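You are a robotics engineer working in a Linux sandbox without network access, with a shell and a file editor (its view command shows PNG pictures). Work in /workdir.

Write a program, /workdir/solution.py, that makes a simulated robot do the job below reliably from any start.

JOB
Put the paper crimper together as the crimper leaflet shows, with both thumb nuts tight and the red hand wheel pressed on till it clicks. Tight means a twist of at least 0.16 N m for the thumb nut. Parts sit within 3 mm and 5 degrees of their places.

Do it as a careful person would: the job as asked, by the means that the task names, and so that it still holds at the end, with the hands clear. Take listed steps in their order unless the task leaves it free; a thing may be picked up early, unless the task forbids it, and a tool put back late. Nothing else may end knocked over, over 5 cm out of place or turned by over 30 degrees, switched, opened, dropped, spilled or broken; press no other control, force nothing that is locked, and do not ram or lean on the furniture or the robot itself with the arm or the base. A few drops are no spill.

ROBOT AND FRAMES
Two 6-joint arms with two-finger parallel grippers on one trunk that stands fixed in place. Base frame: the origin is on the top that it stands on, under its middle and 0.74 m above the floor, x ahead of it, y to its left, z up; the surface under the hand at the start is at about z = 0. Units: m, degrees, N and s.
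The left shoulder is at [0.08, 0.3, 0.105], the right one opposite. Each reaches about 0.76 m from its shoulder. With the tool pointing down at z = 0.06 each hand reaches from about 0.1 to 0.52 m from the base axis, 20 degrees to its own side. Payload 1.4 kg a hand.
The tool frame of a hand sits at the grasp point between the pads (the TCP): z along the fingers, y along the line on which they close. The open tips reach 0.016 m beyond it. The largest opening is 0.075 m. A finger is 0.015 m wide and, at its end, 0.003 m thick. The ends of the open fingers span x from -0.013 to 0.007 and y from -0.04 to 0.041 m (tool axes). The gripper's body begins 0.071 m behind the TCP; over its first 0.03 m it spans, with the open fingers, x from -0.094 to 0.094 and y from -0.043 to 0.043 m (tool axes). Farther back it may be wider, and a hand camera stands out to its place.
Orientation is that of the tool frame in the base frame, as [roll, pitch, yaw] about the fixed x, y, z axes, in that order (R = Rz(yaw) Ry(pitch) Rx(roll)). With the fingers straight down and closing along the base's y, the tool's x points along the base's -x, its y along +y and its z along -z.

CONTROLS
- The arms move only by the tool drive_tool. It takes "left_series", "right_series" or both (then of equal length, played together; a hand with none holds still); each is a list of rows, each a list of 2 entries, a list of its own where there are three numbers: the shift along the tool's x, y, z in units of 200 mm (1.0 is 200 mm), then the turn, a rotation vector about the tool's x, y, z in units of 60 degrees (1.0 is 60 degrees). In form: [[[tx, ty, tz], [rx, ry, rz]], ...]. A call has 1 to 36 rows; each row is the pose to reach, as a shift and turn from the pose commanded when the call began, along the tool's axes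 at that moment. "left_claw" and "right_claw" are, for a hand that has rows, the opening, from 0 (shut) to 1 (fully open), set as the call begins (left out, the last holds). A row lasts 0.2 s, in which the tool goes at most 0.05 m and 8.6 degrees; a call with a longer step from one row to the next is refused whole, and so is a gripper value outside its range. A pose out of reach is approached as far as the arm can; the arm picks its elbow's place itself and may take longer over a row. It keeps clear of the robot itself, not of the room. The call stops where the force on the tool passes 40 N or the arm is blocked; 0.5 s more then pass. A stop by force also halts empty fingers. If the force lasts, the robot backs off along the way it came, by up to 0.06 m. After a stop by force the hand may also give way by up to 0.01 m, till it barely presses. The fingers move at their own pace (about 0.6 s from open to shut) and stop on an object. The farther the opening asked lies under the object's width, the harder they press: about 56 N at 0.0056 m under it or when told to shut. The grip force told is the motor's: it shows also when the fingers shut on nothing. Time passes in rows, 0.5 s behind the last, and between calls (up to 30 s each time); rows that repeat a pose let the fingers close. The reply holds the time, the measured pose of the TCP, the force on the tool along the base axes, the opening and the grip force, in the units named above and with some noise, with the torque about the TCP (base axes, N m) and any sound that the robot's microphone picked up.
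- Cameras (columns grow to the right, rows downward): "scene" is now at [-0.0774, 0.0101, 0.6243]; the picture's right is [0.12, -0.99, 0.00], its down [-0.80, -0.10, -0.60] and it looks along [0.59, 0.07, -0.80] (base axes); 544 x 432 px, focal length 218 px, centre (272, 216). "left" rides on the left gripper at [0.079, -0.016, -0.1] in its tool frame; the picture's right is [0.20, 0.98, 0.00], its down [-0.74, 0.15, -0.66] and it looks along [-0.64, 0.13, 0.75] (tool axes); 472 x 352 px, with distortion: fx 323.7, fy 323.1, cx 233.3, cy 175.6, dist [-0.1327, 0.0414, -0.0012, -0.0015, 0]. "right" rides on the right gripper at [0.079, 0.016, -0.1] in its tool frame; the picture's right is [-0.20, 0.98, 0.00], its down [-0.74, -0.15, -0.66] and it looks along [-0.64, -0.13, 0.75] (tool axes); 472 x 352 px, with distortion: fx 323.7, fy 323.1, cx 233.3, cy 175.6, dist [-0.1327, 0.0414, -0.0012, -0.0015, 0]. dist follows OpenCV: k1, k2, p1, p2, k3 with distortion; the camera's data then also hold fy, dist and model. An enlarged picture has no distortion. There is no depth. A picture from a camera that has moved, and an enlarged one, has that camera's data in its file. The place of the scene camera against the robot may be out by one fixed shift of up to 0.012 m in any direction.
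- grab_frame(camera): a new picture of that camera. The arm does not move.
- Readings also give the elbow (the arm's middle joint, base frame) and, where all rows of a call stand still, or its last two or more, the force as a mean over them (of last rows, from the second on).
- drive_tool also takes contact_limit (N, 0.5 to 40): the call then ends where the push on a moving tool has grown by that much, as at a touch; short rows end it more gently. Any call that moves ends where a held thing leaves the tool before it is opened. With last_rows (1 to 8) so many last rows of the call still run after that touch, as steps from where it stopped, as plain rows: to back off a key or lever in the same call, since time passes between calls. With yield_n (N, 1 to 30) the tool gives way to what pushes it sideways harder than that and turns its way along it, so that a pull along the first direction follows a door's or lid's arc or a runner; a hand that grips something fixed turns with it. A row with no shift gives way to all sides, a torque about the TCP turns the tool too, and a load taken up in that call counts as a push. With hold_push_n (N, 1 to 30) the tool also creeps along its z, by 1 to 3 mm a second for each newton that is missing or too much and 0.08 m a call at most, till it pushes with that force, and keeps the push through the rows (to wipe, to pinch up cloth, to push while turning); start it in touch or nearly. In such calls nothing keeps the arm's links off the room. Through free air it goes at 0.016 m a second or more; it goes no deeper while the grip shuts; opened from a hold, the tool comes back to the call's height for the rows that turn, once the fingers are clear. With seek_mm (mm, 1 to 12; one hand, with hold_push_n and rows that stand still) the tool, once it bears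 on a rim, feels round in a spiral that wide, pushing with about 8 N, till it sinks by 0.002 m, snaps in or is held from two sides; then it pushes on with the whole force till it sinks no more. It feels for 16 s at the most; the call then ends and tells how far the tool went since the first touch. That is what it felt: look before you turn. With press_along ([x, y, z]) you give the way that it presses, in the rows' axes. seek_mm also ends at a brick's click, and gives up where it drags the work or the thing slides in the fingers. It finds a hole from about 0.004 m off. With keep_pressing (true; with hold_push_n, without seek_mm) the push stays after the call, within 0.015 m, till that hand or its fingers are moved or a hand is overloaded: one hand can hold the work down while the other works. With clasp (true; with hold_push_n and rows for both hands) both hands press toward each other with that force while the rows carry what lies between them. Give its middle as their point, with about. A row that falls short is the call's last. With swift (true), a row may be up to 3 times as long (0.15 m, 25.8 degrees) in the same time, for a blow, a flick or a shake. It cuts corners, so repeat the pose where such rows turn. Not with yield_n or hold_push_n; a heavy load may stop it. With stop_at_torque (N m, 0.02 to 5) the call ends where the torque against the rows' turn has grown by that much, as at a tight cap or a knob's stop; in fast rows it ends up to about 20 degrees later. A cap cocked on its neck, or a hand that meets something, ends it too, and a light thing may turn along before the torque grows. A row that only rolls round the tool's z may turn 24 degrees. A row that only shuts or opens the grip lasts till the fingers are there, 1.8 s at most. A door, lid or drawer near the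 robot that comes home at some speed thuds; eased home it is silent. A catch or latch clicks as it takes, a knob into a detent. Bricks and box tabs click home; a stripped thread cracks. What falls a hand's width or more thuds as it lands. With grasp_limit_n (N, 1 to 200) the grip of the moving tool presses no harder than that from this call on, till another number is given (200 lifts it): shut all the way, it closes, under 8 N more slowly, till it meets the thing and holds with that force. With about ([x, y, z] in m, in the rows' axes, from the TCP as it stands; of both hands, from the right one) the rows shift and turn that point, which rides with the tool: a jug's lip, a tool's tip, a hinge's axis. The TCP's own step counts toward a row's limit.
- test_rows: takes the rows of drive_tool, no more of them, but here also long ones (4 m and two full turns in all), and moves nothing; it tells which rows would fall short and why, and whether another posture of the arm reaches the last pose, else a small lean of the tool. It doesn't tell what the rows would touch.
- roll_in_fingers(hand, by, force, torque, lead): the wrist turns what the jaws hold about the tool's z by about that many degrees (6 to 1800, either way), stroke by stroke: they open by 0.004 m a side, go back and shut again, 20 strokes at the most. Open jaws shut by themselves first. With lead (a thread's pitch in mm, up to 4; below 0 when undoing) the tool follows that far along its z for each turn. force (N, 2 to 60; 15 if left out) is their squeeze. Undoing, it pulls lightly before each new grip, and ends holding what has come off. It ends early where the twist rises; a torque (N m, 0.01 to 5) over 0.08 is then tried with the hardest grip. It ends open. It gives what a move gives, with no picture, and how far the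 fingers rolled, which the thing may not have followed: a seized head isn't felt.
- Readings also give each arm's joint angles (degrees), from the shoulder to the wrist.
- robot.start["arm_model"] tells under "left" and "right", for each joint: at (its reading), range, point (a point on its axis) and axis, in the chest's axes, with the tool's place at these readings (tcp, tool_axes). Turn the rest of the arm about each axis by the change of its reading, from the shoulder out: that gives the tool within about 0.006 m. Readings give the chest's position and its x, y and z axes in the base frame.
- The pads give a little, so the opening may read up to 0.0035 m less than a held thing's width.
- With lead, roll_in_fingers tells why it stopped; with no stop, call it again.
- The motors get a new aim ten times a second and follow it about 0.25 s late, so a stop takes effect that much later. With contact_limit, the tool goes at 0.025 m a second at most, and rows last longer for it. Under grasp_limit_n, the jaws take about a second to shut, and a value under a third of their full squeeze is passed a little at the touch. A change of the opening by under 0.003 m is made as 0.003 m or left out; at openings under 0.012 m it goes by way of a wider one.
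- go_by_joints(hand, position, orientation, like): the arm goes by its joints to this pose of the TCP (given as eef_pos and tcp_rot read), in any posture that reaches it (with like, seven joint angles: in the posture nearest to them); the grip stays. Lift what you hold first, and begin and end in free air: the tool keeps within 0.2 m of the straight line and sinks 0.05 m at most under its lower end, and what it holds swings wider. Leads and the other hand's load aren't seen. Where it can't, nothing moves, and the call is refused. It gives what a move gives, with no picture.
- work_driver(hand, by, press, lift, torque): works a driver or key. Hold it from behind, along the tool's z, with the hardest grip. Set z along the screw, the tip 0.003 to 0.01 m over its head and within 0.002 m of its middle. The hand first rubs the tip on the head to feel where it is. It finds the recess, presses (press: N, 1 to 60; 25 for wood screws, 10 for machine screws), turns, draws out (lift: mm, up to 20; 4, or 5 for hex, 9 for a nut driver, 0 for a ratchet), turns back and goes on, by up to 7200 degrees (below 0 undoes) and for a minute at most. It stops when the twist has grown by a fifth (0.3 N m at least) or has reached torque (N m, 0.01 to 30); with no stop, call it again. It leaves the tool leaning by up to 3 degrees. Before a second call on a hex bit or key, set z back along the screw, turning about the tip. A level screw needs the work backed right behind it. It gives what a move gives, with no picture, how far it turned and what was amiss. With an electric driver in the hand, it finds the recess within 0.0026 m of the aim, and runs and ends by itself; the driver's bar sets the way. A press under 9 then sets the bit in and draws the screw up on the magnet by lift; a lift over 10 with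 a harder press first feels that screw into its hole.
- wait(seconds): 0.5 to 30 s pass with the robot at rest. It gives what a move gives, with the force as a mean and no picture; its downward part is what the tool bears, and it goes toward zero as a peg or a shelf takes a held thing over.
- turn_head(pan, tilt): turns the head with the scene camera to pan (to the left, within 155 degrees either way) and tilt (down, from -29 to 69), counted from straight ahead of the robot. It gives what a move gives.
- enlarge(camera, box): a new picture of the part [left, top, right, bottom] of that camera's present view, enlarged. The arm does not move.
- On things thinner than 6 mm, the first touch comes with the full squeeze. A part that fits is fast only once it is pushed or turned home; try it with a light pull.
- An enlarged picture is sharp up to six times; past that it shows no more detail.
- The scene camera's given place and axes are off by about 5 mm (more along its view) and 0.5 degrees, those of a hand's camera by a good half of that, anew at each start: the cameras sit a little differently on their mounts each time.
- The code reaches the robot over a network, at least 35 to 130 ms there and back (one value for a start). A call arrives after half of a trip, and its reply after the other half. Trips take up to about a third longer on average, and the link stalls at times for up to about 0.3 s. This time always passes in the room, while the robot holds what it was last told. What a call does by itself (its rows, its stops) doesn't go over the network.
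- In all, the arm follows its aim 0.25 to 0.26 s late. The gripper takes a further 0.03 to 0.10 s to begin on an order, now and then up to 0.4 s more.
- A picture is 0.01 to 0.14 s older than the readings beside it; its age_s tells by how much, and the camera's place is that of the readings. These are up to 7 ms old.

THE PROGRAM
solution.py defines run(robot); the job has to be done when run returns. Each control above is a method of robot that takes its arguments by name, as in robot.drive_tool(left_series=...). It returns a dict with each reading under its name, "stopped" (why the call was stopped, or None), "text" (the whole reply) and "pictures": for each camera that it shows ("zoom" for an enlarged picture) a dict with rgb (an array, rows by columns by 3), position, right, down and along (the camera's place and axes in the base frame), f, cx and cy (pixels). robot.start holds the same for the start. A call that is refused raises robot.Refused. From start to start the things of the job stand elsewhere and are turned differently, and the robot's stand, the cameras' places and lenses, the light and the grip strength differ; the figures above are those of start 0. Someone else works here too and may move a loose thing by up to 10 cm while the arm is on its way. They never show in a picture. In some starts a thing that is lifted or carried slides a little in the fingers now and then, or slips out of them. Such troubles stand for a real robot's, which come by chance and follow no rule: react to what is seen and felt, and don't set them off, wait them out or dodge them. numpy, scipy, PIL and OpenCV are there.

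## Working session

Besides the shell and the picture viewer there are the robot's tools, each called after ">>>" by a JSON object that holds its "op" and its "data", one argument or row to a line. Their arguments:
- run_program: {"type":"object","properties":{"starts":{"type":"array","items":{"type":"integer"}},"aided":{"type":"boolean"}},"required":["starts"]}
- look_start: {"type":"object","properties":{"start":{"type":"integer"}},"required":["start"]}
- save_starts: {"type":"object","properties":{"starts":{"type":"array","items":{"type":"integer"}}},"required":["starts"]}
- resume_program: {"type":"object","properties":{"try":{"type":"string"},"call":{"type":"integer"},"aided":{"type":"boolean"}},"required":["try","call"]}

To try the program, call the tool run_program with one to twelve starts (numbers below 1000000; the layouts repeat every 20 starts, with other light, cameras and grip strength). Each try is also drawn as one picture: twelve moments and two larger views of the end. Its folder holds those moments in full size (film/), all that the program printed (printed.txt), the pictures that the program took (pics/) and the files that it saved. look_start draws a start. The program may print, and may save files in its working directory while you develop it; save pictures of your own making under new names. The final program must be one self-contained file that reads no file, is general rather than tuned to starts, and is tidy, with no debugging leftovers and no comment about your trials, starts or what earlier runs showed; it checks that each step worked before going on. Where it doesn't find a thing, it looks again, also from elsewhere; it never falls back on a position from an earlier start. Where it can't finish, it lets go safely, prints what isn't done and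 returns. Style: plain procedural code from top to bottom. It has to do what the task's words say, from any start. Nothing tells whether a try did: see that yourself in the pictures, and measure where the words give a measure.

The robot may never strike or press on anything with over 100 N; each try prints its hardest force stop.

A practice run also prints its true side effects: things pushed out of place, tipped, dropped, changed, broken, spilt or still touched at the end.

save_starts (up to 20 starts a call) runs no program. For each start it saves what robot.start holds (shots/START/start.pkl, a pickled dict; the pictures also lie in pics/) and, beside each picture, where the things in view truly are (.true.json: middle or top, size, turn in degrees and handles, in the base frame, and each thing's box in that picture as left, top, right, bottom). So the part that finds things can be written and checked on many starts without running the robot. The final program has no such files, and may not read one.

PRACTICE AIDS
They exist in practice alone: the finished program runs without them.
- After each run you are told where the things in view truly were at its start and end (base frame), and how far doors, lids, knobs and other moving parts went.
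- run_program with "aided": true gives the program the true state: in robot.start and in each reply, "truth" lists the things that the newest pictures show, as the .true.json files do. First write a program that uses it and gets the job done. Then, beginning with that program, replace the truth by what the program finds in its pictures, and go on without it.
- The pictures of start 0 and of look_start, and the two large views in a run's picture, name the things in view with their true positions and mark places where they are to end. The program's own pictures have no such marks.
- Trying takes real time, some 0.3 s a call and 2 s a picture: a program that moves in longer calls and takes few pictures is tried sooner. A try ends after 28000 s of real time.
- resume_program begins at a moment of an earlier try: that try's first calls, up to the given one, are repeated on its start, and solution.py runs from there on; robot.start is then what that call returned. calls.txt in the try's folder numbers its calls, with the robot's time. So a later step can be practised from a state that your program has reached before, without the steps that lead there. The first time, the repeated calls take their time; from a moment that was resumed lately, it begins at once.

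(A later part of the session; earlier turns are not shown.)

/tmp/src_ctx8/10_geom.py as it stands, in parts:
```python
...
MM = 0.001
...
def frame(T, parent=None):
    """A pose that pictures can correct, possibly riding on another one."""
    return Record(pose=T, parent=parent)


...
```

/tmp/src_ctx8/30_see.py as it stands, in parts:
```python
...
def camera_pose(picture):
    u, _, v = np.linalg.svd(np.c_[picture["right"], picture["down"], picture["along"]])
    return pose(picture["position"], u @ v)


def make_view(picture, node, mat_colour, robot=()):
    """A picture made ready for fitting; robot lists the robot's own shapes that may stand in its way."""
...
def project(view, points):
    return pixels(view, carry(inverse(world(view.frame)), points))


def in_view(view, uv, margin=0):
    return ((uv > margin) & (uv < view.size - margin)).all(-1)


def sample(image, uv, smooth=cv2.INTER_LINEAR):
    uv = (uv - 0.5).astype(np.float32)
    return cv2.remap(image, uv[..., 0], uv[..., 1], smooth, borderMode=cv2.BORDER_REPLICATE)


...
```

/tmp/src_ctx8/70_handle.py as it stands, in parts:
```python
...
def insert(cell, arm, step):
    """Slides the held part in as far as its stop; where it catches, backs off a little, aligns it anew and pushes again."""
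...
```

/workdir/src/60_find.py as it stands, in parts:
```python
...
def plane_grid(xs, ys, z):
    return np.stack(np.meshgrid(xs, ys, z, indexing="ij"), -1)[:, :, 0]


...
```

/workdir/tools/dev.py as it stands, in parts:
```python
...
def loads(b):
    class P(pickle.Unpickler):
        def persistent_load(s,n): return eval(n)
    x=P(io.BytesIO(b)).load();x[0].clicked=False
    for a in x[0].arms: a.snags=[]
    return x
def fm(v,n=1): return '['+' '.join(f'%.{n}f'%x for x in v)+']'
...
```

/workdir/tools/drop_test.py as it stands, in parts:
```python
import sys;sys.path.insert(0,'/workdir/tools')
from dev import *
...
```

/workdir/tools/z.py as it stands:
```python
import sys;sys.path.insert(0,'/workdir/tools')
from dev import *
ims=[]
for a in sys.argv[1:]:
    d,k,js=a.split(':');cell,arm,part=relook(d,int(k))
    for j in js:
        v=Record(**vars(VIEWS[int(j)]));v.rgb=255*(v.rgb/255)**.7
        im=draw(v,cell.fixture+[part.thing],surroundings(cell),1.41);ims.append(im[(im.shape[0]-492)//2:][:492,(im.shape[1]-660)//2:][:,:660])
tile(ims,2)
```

View /workdir/view/a.png

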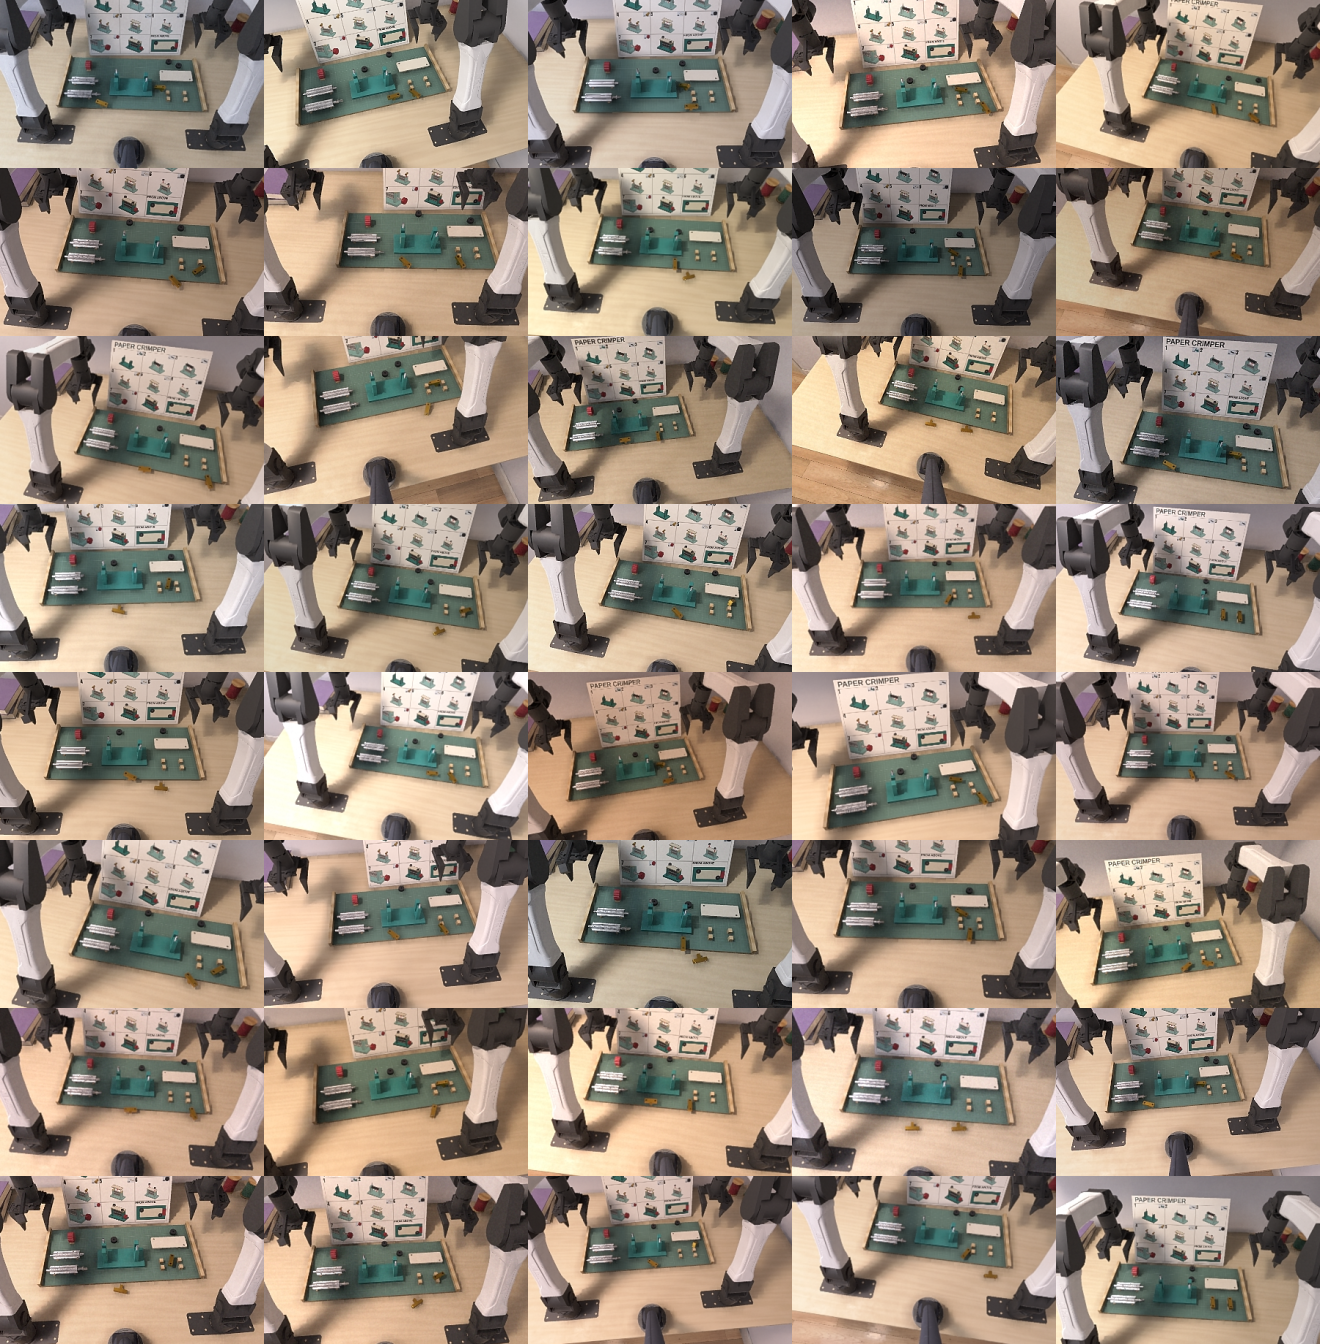

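```bash
cd /workdir && export OMP_NUM_THREADS=1 OPENBLAS_NUM_THREADS=1 && cat > /tmp/c.py <<'E'
import sys;sys.path.insert(0,'/workdir/tools')
from dev import *
import os
out=[]
for n in sorted(map(int,os.listdir('/workdir/shots'))):
    st=pickle.load(open(f'/workdir/shots/{n}/start.pkl','rb'));p=st['pictures']['scene']
    tr={t['name']:t for t in json.load(open(f'/workdir/shots/{n}/pics/000_scene.true.json'))['things']}
    v=make_view(p,frame(camera_pose(p)),(0,0,0));s=np.r_[tr['crimper stand']['centre'][:2],0]
    tab=np.median(sample(v.chroma,project(v,plane_grid(np.arange(-160,-120,4),np.arange(-160,160,4),0)*MM+s)).reshape(-1,3),0)
    for h,sg in (('left',1),('right',-1)):
        p=st['pictures'][h];w=make_view(p,frame(camera_pose(p)),(0,0,0))
        g=plane_grid(np.arange(0.3,0.6,.004),np.arange(-.7,.7,.004),0);uv=project(w,g);ok=in_view(w,uv,10)&(np.abs(g[...,1]-s[1])>0.32)
        c=sample(w.chroma,uv)[ok];c=c[c[:,2]>4.4] if len(c) else c
        if len(c)>300: out.append(np.median(c,0)-tab)
out=np.array(out);print(len(out),out.mean(0),out.std(0),out.min(0),out.max(0));print(np.sort(out[:,0]).round(2))
E
python3 /tmp/c.py; python3 - <<'E'
import sys;sys.path.insert(0,'/workdir/tools')
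from dev import *
for f in sorted(glob.glob('/workdir/runs/0[23]*/s2.pkl')):
    try: c=loads(open(f,'rb').read())[0];print(f[14:-7],*[fm(l.mat_colour,2) for l in c.lenses.values()],list(c.lenses))
    except Exception as e: print(f,repr(e)[:50])
E
```

```text
120 [-0.01  0.   -0.11] [0.04 0.03 0.24] [-0.1  -0.07 -0.66] [0.08 0.07 0.37]
[-0.1  -0.09 -0.09 -0.09 -0.08 -0.08 -0.08 -0.08 -0.08 -0.07 -0.06 -0.05 -0.05 -0.05 -0.05 -0.05 -0.05 -0.05 -0.05 -0.04 -0.04 -0.04 -0.04 -0.04 -0.04 -0.04 -0.04 -0.04
 -0.04 -0.03 -0.03 -0.03 -0.03 -0.03 -0.03 -0.03 -0.03 -0.03 -0.03 -0.03 -0.02 -0.02 -0.02 -0.02 -0.02 -0.02 -0.02 -0.02 -0.02 -0.02 -0.02 -0.02 -0.02 -0.02 -0.02 -0.02
 -0.02 -0.02 -0.01 -0.01 -0.01 -0.01 -0.01 -0.01 -0.01 -0.01 -0.01 -0.01 -0.01 -0.01 -0.01 -0.01 -0.   -0.   -0.   -0.   -0.   -0.    0.    0.    0.    0.    0.    0.01
  0.01  0.01  0.01  0.01  0.01  0.01  0.01  0.02  0.02  0.02  0.02  0.02  0.02  0.03  0.03  0.03  0.03  0.03  0.03  0.03  0.03  0.04  0.04  0.05  0.05  0.05  0.05  0.05
  0.05  0.05  0.06  0.07  0.07  0.07  0.07  0.08]
025_start0 [-0.11 -0.14 4.64] [-0.19 -0.11 4.59] [-0.18 -0.11 4.56] ['scene', 'right', 'left']
025_start12 [-0.11 -0.19 4.74] [-0.09 -0.20 4.69] [-0.11 -0.17 4.69] ['scene', 'right', 'left']
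026_start0 [-0.11 -0.14 4.61] [-0.19 -0.11 4.67] [-0.18 -0.10 4.61] ['scene', 'right', 'left']
026_start1 [-0.11 -0.12 4.70] [-0.12 -0.12 4.70] [-0.12 -0.16 4.63] ['scene', 'right', 'left']
026_start12 [-0.11 -0.19 4.74] [-0.09 -0.20 4.69] [-0.11 -0.17 4.75] ['scene', 'right', 'left']
032_start1 [-0.11 -0.12 4.69] [-0.12 -0.12 4.69] [-0.12 -0.17 4.54] ['scene', 'right', 'left']
032_start12 [-0.11 -0.19 4.74] [-0.09 -0.20 4.67] [-0.11 -0.17 4.73] ['scene', 'right', 'left']
034_start25 [-0.14 -0.11 4.74] [-0.12 -0.13 4.69] [-0.15 -0.11 4.64] ['scene', 'right', 'left']
034_start26 [-0.12 -0.09 4.64] [-0.15 -0.08 4.64] [-0.15 -0.09 4.65] ['scene', 'right', 'left']
034_start34 [-0.12 -0.15 4.77] [-0.16 -0.16 4.69] [-0.12 -0.16 4.68] ['scene', 'right', 'left']
```

```bash
cd /workdir && export OMP_NUM_THREADS=1 OPENBLAS_NUM_THREADS=1 && sed -i 's/^    for a in x\[0\].arms: a.snags=\[\]$/    for a in x[0].arms: a.snags=[];a.astray=False/' tools/dev.py && python3 tools/z.py 034_start26:56:02 034_start26:66:02 2>&1 | cut -c1-190
```

```text
start26 56 bridg ok 0.93/154 0.93/154 0.85/251 0.76/300 dT [-0.2 0.1 0.4 0.1 -0.1 -0.1] dP [-0.6 -0.1 -0.8 0.3 -7.4 0.2] at [-0.6 -0.1 106.2 0.3 -7.4 0.1]
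start26 66 bridg ok 0.99/150 0.99/150 0.98/259 0.76/288 dT [0.2 0.1 0.1 0.0 -0.0 -0.1] dP [-0.1 0.8 0.3 -0.0 -0.2 0.2] at [-0.2 0.8 107.3 -0.0 -0.2 0.1]
```

View /workdir/view/a.png

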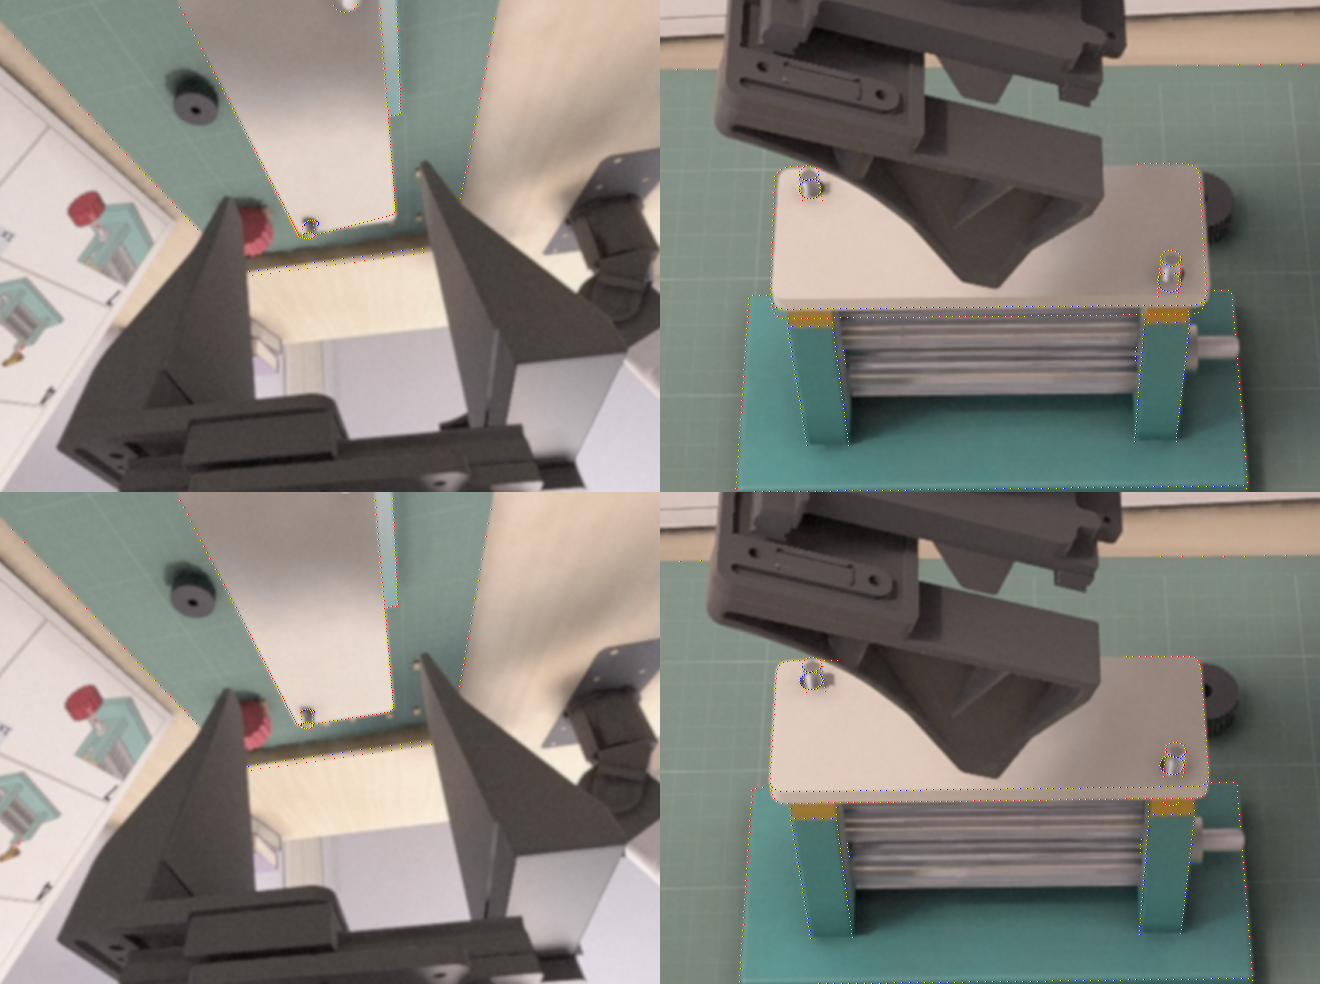

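```bash
cd /workdir && ls src exp tools && wc src/*.py && cat mk.sh && cat src/10*.py src/20*.py
```

```text
exp:
base.py
dbg.py
e0.py
e1.py
e10.py
e11.py
e12.py
e13.py
e14.py
e15.py
e16.py
e2.py
e3.py
e33.py
e35.py
e4.py
e5.py
e6.py
e7.py
e8.py
e9.py

src:
10_geom.py
20_shapes.py
25_parts.py
30_see.py
40_kin.py
50_arm.py
55_look.py
60_find.py
65_plan.py
70_handle.py
75_fasten.py
80_job.py

tools:
cal0.py
cal1.py
cal2.py
cal3.py
cal4.py
dev.py
drop_test.py
find_test.py
k1.py
k2.py
k3.py
k4.py
kin.py
lay.py
mont.py
plan_test.py
s.sh
st.py
sub.py
z.py
   88   274  2084 src/10_geom.py
  164  1288  8455 src/20_shapes.py
   67   596  4162 src/25_parts.py
  190  1362  9913 src/30_see.py
   62   415  2767 src/40_kin.py
  200  1262  9450 src/50_arm.py
   97   624  5384 src/55_look.py
  173  1195  9234 src/60_find.py
  237  1560 11654 src/65_plan.py
  235  1304 10236 src/70_handle.py
  113   735  5088 src/75_fasten.py
  125   598  5152 src/80_job.py
 1751 11213 83579 total
#!/bin/bash
cd /workdir; if [ -z "$1" ]; then cat src/*.py > solution.py; else cat src/*.py exp/dbg.py exp/$1.py > solution.py; fi; python3 -m py_compile solution.py && python3 -m pyflakes solution.py 2>/dev/null | head
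from itertools import product
from types import SimpleNamespace as Record

import cv2
import numpy as np
from scipy.spatial import ConvexHull
from scipy.spatial.transform import Rotation

MM = 0.001
DEG = np.pi / 180
X, Y, Z = np.eye(3)


# ---------------------------------------------------------------- poses, as 4 x 4 matrices

def pose(place=(0, 0, 0), axes=np.eye(3)):
    T = np.eye(4)
    T[:3, :3], T[:3, 3] = axes, place
    return T


def unit(v):
    return np.asarray(v, float) / np.maximum(np.linalg.norm(v, axis=-1, keepdims=True), 1e-12)


def spin(vector):
    return cv2.Rodrigues(np.asarray(vector, float))[0]


def turn(axis, degrees):
    return spin(degrees * DEG * unit(axis))


def rotvec(axes):
    return Rotation.from_matrix(axes).as_rotvec()


def angle(a, b):
    return np.arccos(np.clip(unit(a) @ unit(b), -1, 1)) / DEG


def inverse(T):
    return pose(-T[:3, :3].T @ T[:3, 3], T[:3, :3].T)


def carry(T, points):
    return np.asarray(points) @ T[:3, :3].T + T[:3, 3]


def shifted(T, by):
    return pose(T[:3, 3] + by, T[:3, :3])


def gap(A, B):
    """Shift and turn, along the outer frame's axes, that lead from pose A to pose B."""
    return np.r_[B[:3, 3] - A[:3, 3], rotvec(B[:3, :3] @ A[:3, :3].T)]


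def is_close(A, B, shift, tilt):
    """Whether two poses are within so many mm and degrees of each other."""
    step = gap(A, B)
    return np.linalg.norm(step[:3]) < shift * MM and np.linalg.norm(step[3:]) < tilt * DEG


def stepped(T, step):
    return pose(T[:3, 3] + step[:3], spin(step[3:]) @ T[:3, :3])


def own_gap(A, B):
    """The same, along A's own axes."""
    return gap(np.eye(4), inverse(A) @ B)


def own_step(T, step):
    return T @ pose(step[:3], spin(step[3:]))


def frame(T, parent=None):
    """A pose that pictures can correct, possibly riding on another one."""
    return Record(pose=T, parent=parent)


def world(node):
    return node.pose if node.parent is None else world(node.parent) @ node.pose


def rides_on(node, other):
    return node is not None and (node is other or rides_on(node.parent, other))


# ---------------------------------------------------------------- shapes made of convex solids (sizes in mm)

TEAL, GREEN, WARM, PALE, BRASS, RED, DARK = range(7)


def ring(radius, x=0.0, y=0.0, sides=32):
    a = np.arange(sides) * 2 * np.pi / sides
    return np.c_[x + radius * np.cos(a), y + radius * np.sin(a)]


def prism(outline, low, high):
    return np.array([[x, y, z] for z in (low, high) for x, y in outline]) * MM


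def box(x0, x1, y0, y1, low, high):
    return prism([(x0, y0), (x1, y0), (x1, y1), (x0, y1)], low, high)


def axle(radius, y0, y1):
    return prism(ring(radius), y0, y1)[:, [0, 2, 1]]


def hole(radius, x, y, z):
    """Edge points of a hole's rim in a level face at height z, which looks away from z = 0."""
    out = np.c_[ring(1, sides=24), np.zeros(24)]
    normal = np.sign(z) * Z - 0.02 * out
    return np.c_[(np.array([x, y, z]) + radius * out) * MM, np.cross(Z, out), normal, normal, -out]


def lobed(y):
    """Edge points of the hand wheel's wavy rim at y."""
    a = np.arange(128) * 2 * np.pi / 128
    places = (19.5 - 0.8 * np.cos(16 * a))[:, None] * np.c_[np.cos(a), 0 * a, np.sin(a)] + y * Y
    along = unit(np.roll(places, -1, 0) - np.roll(places, 1, 0))
    face, side = np.tile(np.sign(y) * Y, (128, 1)), np.cross(Y, along)
    return np.c_[places * MM, along, face, side, unit(face + side)]


def edges_of(corners, spacing):
    """Points on a solid's edges: place, direction, the two faces' normals and the way out."""
    hull, rows = ConvexHull(corners), []
    for i, (face, others) in enumerate(zip(hull.simplices, hull.neighbors)):
        for k, j in enumerate(others):
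            n1, n2 = hull.equations[i, :3], hull.equations[j, :3]
            if j > i and n1 @ n2 < 0.9999:
                a, b = corners[np.delete(face, k)]
                count = max(1, int(np.linalg.norm(b - a) / spacing))
                places = a + np.outer(np.arange(count) + 0.5, b - a) / count
                rows.append(np.c_[places, np.tile(np.r_[unit(b - a), n1, n2, unit(n1 + n2)], (count, 1))])
    return np.vstack(rows)


def shape(tint, solids, spacing, holes=(), sheen=0.0, graze=0.0):
    """The solids' planes, bounding balls and free edge points.

    Sheen is how readily it mirrors other colours; graze is the sine of the angle below which its faces mirror alone.
    """
    planes = [np.unique(ConvexHull(s).equations.round(8), axis=0) for s in solids]
    edges = list(holes)
    for i, solid in enumerate(solids):
        e = edges_of(solid, spacing * MM)
        for p in planes[:i] + planes[i + 1:]:
            e = e[(e[:, :3] @ p[:, :3].T + p[:, 3]).max(1) > 1e-5]
        edges.append(e)
    balls = [(s.mean(0), np.linalg.norm(s - s.mean(0), axis=1).max()) for s in solids]
    edges, corners = np.vstack(edges), np.vstack(solids)
    probes = np.vstack([corners, edges[:, :3]])
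    probes = probes[np.unique((probes / (3 * MM)).round(), axis=0, return_index=True)[1]]
    return Record(tint=tint, sheen=sheen, graze=graze, planes=planes, balls=balls, edges=edges, corners=corners, probes=probes)


def hidden(points, eye, things):
    """Which of the points the things hide from the eye."""
    out = np.zeros(len(points), bool)
    for form, node in things:
        T = world(node)
        start, rays = carry(inverse(T), eye), (points - eye) @ T[:3, :3]
        ways = unit(rays)
        for p, (middle, radius) in zip(form.planes, form.balls):
            near = ((middle - start) ** 2).sum() - (ways @ (middle - start)) ** 2 < radius ** 2
            if near.any():
                height, rate = p[:, :3] @ start + p[:, 3] + 1e-4, rays[near] @ p[:, :3].T
                t = -height / np.where(np.abs(rate) < 1e-12, 1e-12, rate)
                enter, leave = np.where(rate < 0, t, 0).max(1), np.where(rate >= 0, t, 1).min(1)
                out[near] |= np.maximum(enter, 0) < np.minimum(leave, 1)
    return out


def depth_outside(points, things):
    """How far each point lies outside the nearest solid; below zero inside."""
    out = np.full(len(points), 1.0)
    for form, node in things:
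        local = carry(inverse(world(node)), points)
        for p, (middle, radius) in zip(form.planes, form.balls):
            near = ((local - middle) ** 2).sum(1) < (radius + 0.03) ** 2
            if near.any():
                out[near] = np.minimum(out[near], (local[near] @ p[:, :3].T + p[:, 3]).max(1))
    return out


def distance(movers, things):
    """The least gap between two sets of things."""
    points = [np.vstack([carry(world(node), form.probes) for form, node in group]) for group in (movers, things)]
    return min(depth_outside(points[0], things).min(), depth_outside(points[1], movers).min())


# ---------------------------------------------------------------- the crimper, about the stand's middle on the table

SIDES = (1, -1)
MAT_TOP, POST_TOP, STUD_TOP = 10, 93, 117.7
STAND = shape(TEAL, [box(-40, 40, -85, 85, MAT_TOP, 22)]
              + [box(x0, x1, 55 * s - 7, 55 * s + 7, 22, top) for s in SIDES
                 for x0, x1, top in ((-23, -5.5, POST_TOP), (-5.5, 5.5, 40), (5.5, 23, POST_TOP))], 2.5)
STUDS = shape(WARM, [prism(ring(3, 17 * s, 55 * s, 16), POST_TOP, STUD_TOP) for s in SIDES], 2)
MAT = shape(GREEN, [box(-93, 156.5, -285, 285, MAT_TOP - 0.5, MAT_TOP)], 8)
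RAILS = shape(WARM, [box(-93, 156.5, 273.8 * s, 285 * s, MAT_TOP, 27) for s in SIDES], 10)
PEGS = shape(WARM, [box(x - 7, x + 7, y - 6, y + 6, MAT_TOP, 26.5) for x in (-50, -22) for y in (-146, -212)], 4)
RISERS = shape(WARM, [box(38, 78, y - 5, y + 5, MAT_TOP, 20) for y in (-146, -226)], 4)
CHOCKS = shape(WARM, [box(x + 13 * a - 3, x + 13 * a + 3, y + 36 * b - 4, y + 36 * b + 4, MAT_TOP, 15)
                      for x, y in ((22, 196), (-40, 200)) for a in SIDES for b in SIDES]
               + [box(x - 3, x + 3, 178, 194, MAT_TOP, 16) for x in (83, 115)], 10)
BOARD = shape(WARM, [box(-93, 156.5, -285, 285, 0, MAT_TOP - 0.5)], 100)
TABLE = shape(WARM, [box(-600, 600, -900, 900, -30, 0)], 1000)
LEAFLET = shape(PALE, [np.array([(x, y, z) for x, z in ((170, 0), (310, 265), (370, 0)) for y in (-300, 300)]) * MM], 30)

ROLLER = [axle(14.4, -47, 47), axle(5, 47, 61)]
IDLER = shape(PALE, ROLLER + [axle(5, -61, -47)], 2, sheen=0.4)
DRIVER = shape(PALE, ROLLER + [axle(5, -63, -47), axle(8, -67, -63), axle(3.8, -81, -67)], 2, sheen=0.4)
BLOCK = shape(BRASS, [box(-23, 23, -7, 7, -5, 5), box(-5, 5, -6, 6, -20, -5)], 1.2,
              [hole(3.5, x, 0, z) for x in (-17, 17) for z in (-5, 5)], sheen=0.2, graze=0.33)
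PLATE = shape(PALE, [prism(np.vstack([ring(4, 21 * a, 62 * b, 16) for a in SIDES for b in SIDES]), -3, 3)], 2,
              [hole(3.5, 17 * s, 55 * s, z) for s in SIDES for z in (-3, 3)])
NUT = shape(DARK, [prism(ring(12.8, sides=48), -4, 7), prism(ring(6), -7, -4)], 1.5, [hole(3.2, 0, 0, 7)], sheen=0.3)
WHEEL = shape(RED, [np.vstack([lobed(y)[4::8, :3] for y in (-10, 10)])], 1.5, graze=0.33)
WHEEL.edges = np.vstack([WHEEL.edges[np.abs(WHEEL.edges[:, 4]) > 0.9], lobed(-10), lobed(10)])


# ---------------------------------------------------------------- the hand, about the TCP

def finger(side):
    """One finger beside its pad's plane, from cross sections: z, x of back and front, inner y, outer y of both."""
    cuts = [(16, -5.8, 5.1, 0, 2.9, 2.9), (3.8, -17, 5.3, 0, 5.1, 0.5), (-9.7, -28.3, 5.1, 0.6, 7.3, 1),
            (-55.4, -69.9, 5.7, 3.6, 25.9, 15)]
    layers = [[(front, inner, z), (front, a, z), (back, inner, z), (back, b, z)] for z, back, front, inner, a, b in cuts]
    return shape(DARK, [np.array(low + high) * [1, side, 1] * MM for low, high in zip(layers, layers[1:])], 1.5)


def knuckle(side):
    wedge = [(x, y * side, z) for x, z in ((6, -55), (-50, -36), (-94, -53), (-94, -80), (6, -80))
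             for y in (2, 27 if z < -50 else 14)]
    return shape(DARK, [np.array(wedge) * MM], 8)


FINGERS = [finger(s) for s in SIDES]
KNUCKLES = [knuckle(s) for s in SIDES]
PALMS = {s: shape(DARK, [box(-94, 6, -45, 45, -101, -69), prism(ring(33, -44, 0, 8), -205, -101),
                         prism([(-15, -3 * s - 8), (-15, -3 * s + 8), (66, -16 * s - 8), (66, -16 * s + 8)], -117, -103)], 10)
         for s in SIDES}
LENS = shape(DARK, [box(-14, 14, -14, 14, -26, 1.5)], 8)
TRUNK = shape(DARK, [prism(ring(50, sides=8), 0, 40), prism(ring(28, sides=8), 40, 600)]
              + [prism(ring(60, 60, 300 * s, 8), 0, 150) for s in SIDES], 30)
LINK = shape(DARK, [prism(ring(50, sides=8), -45, 305)], 100)
```

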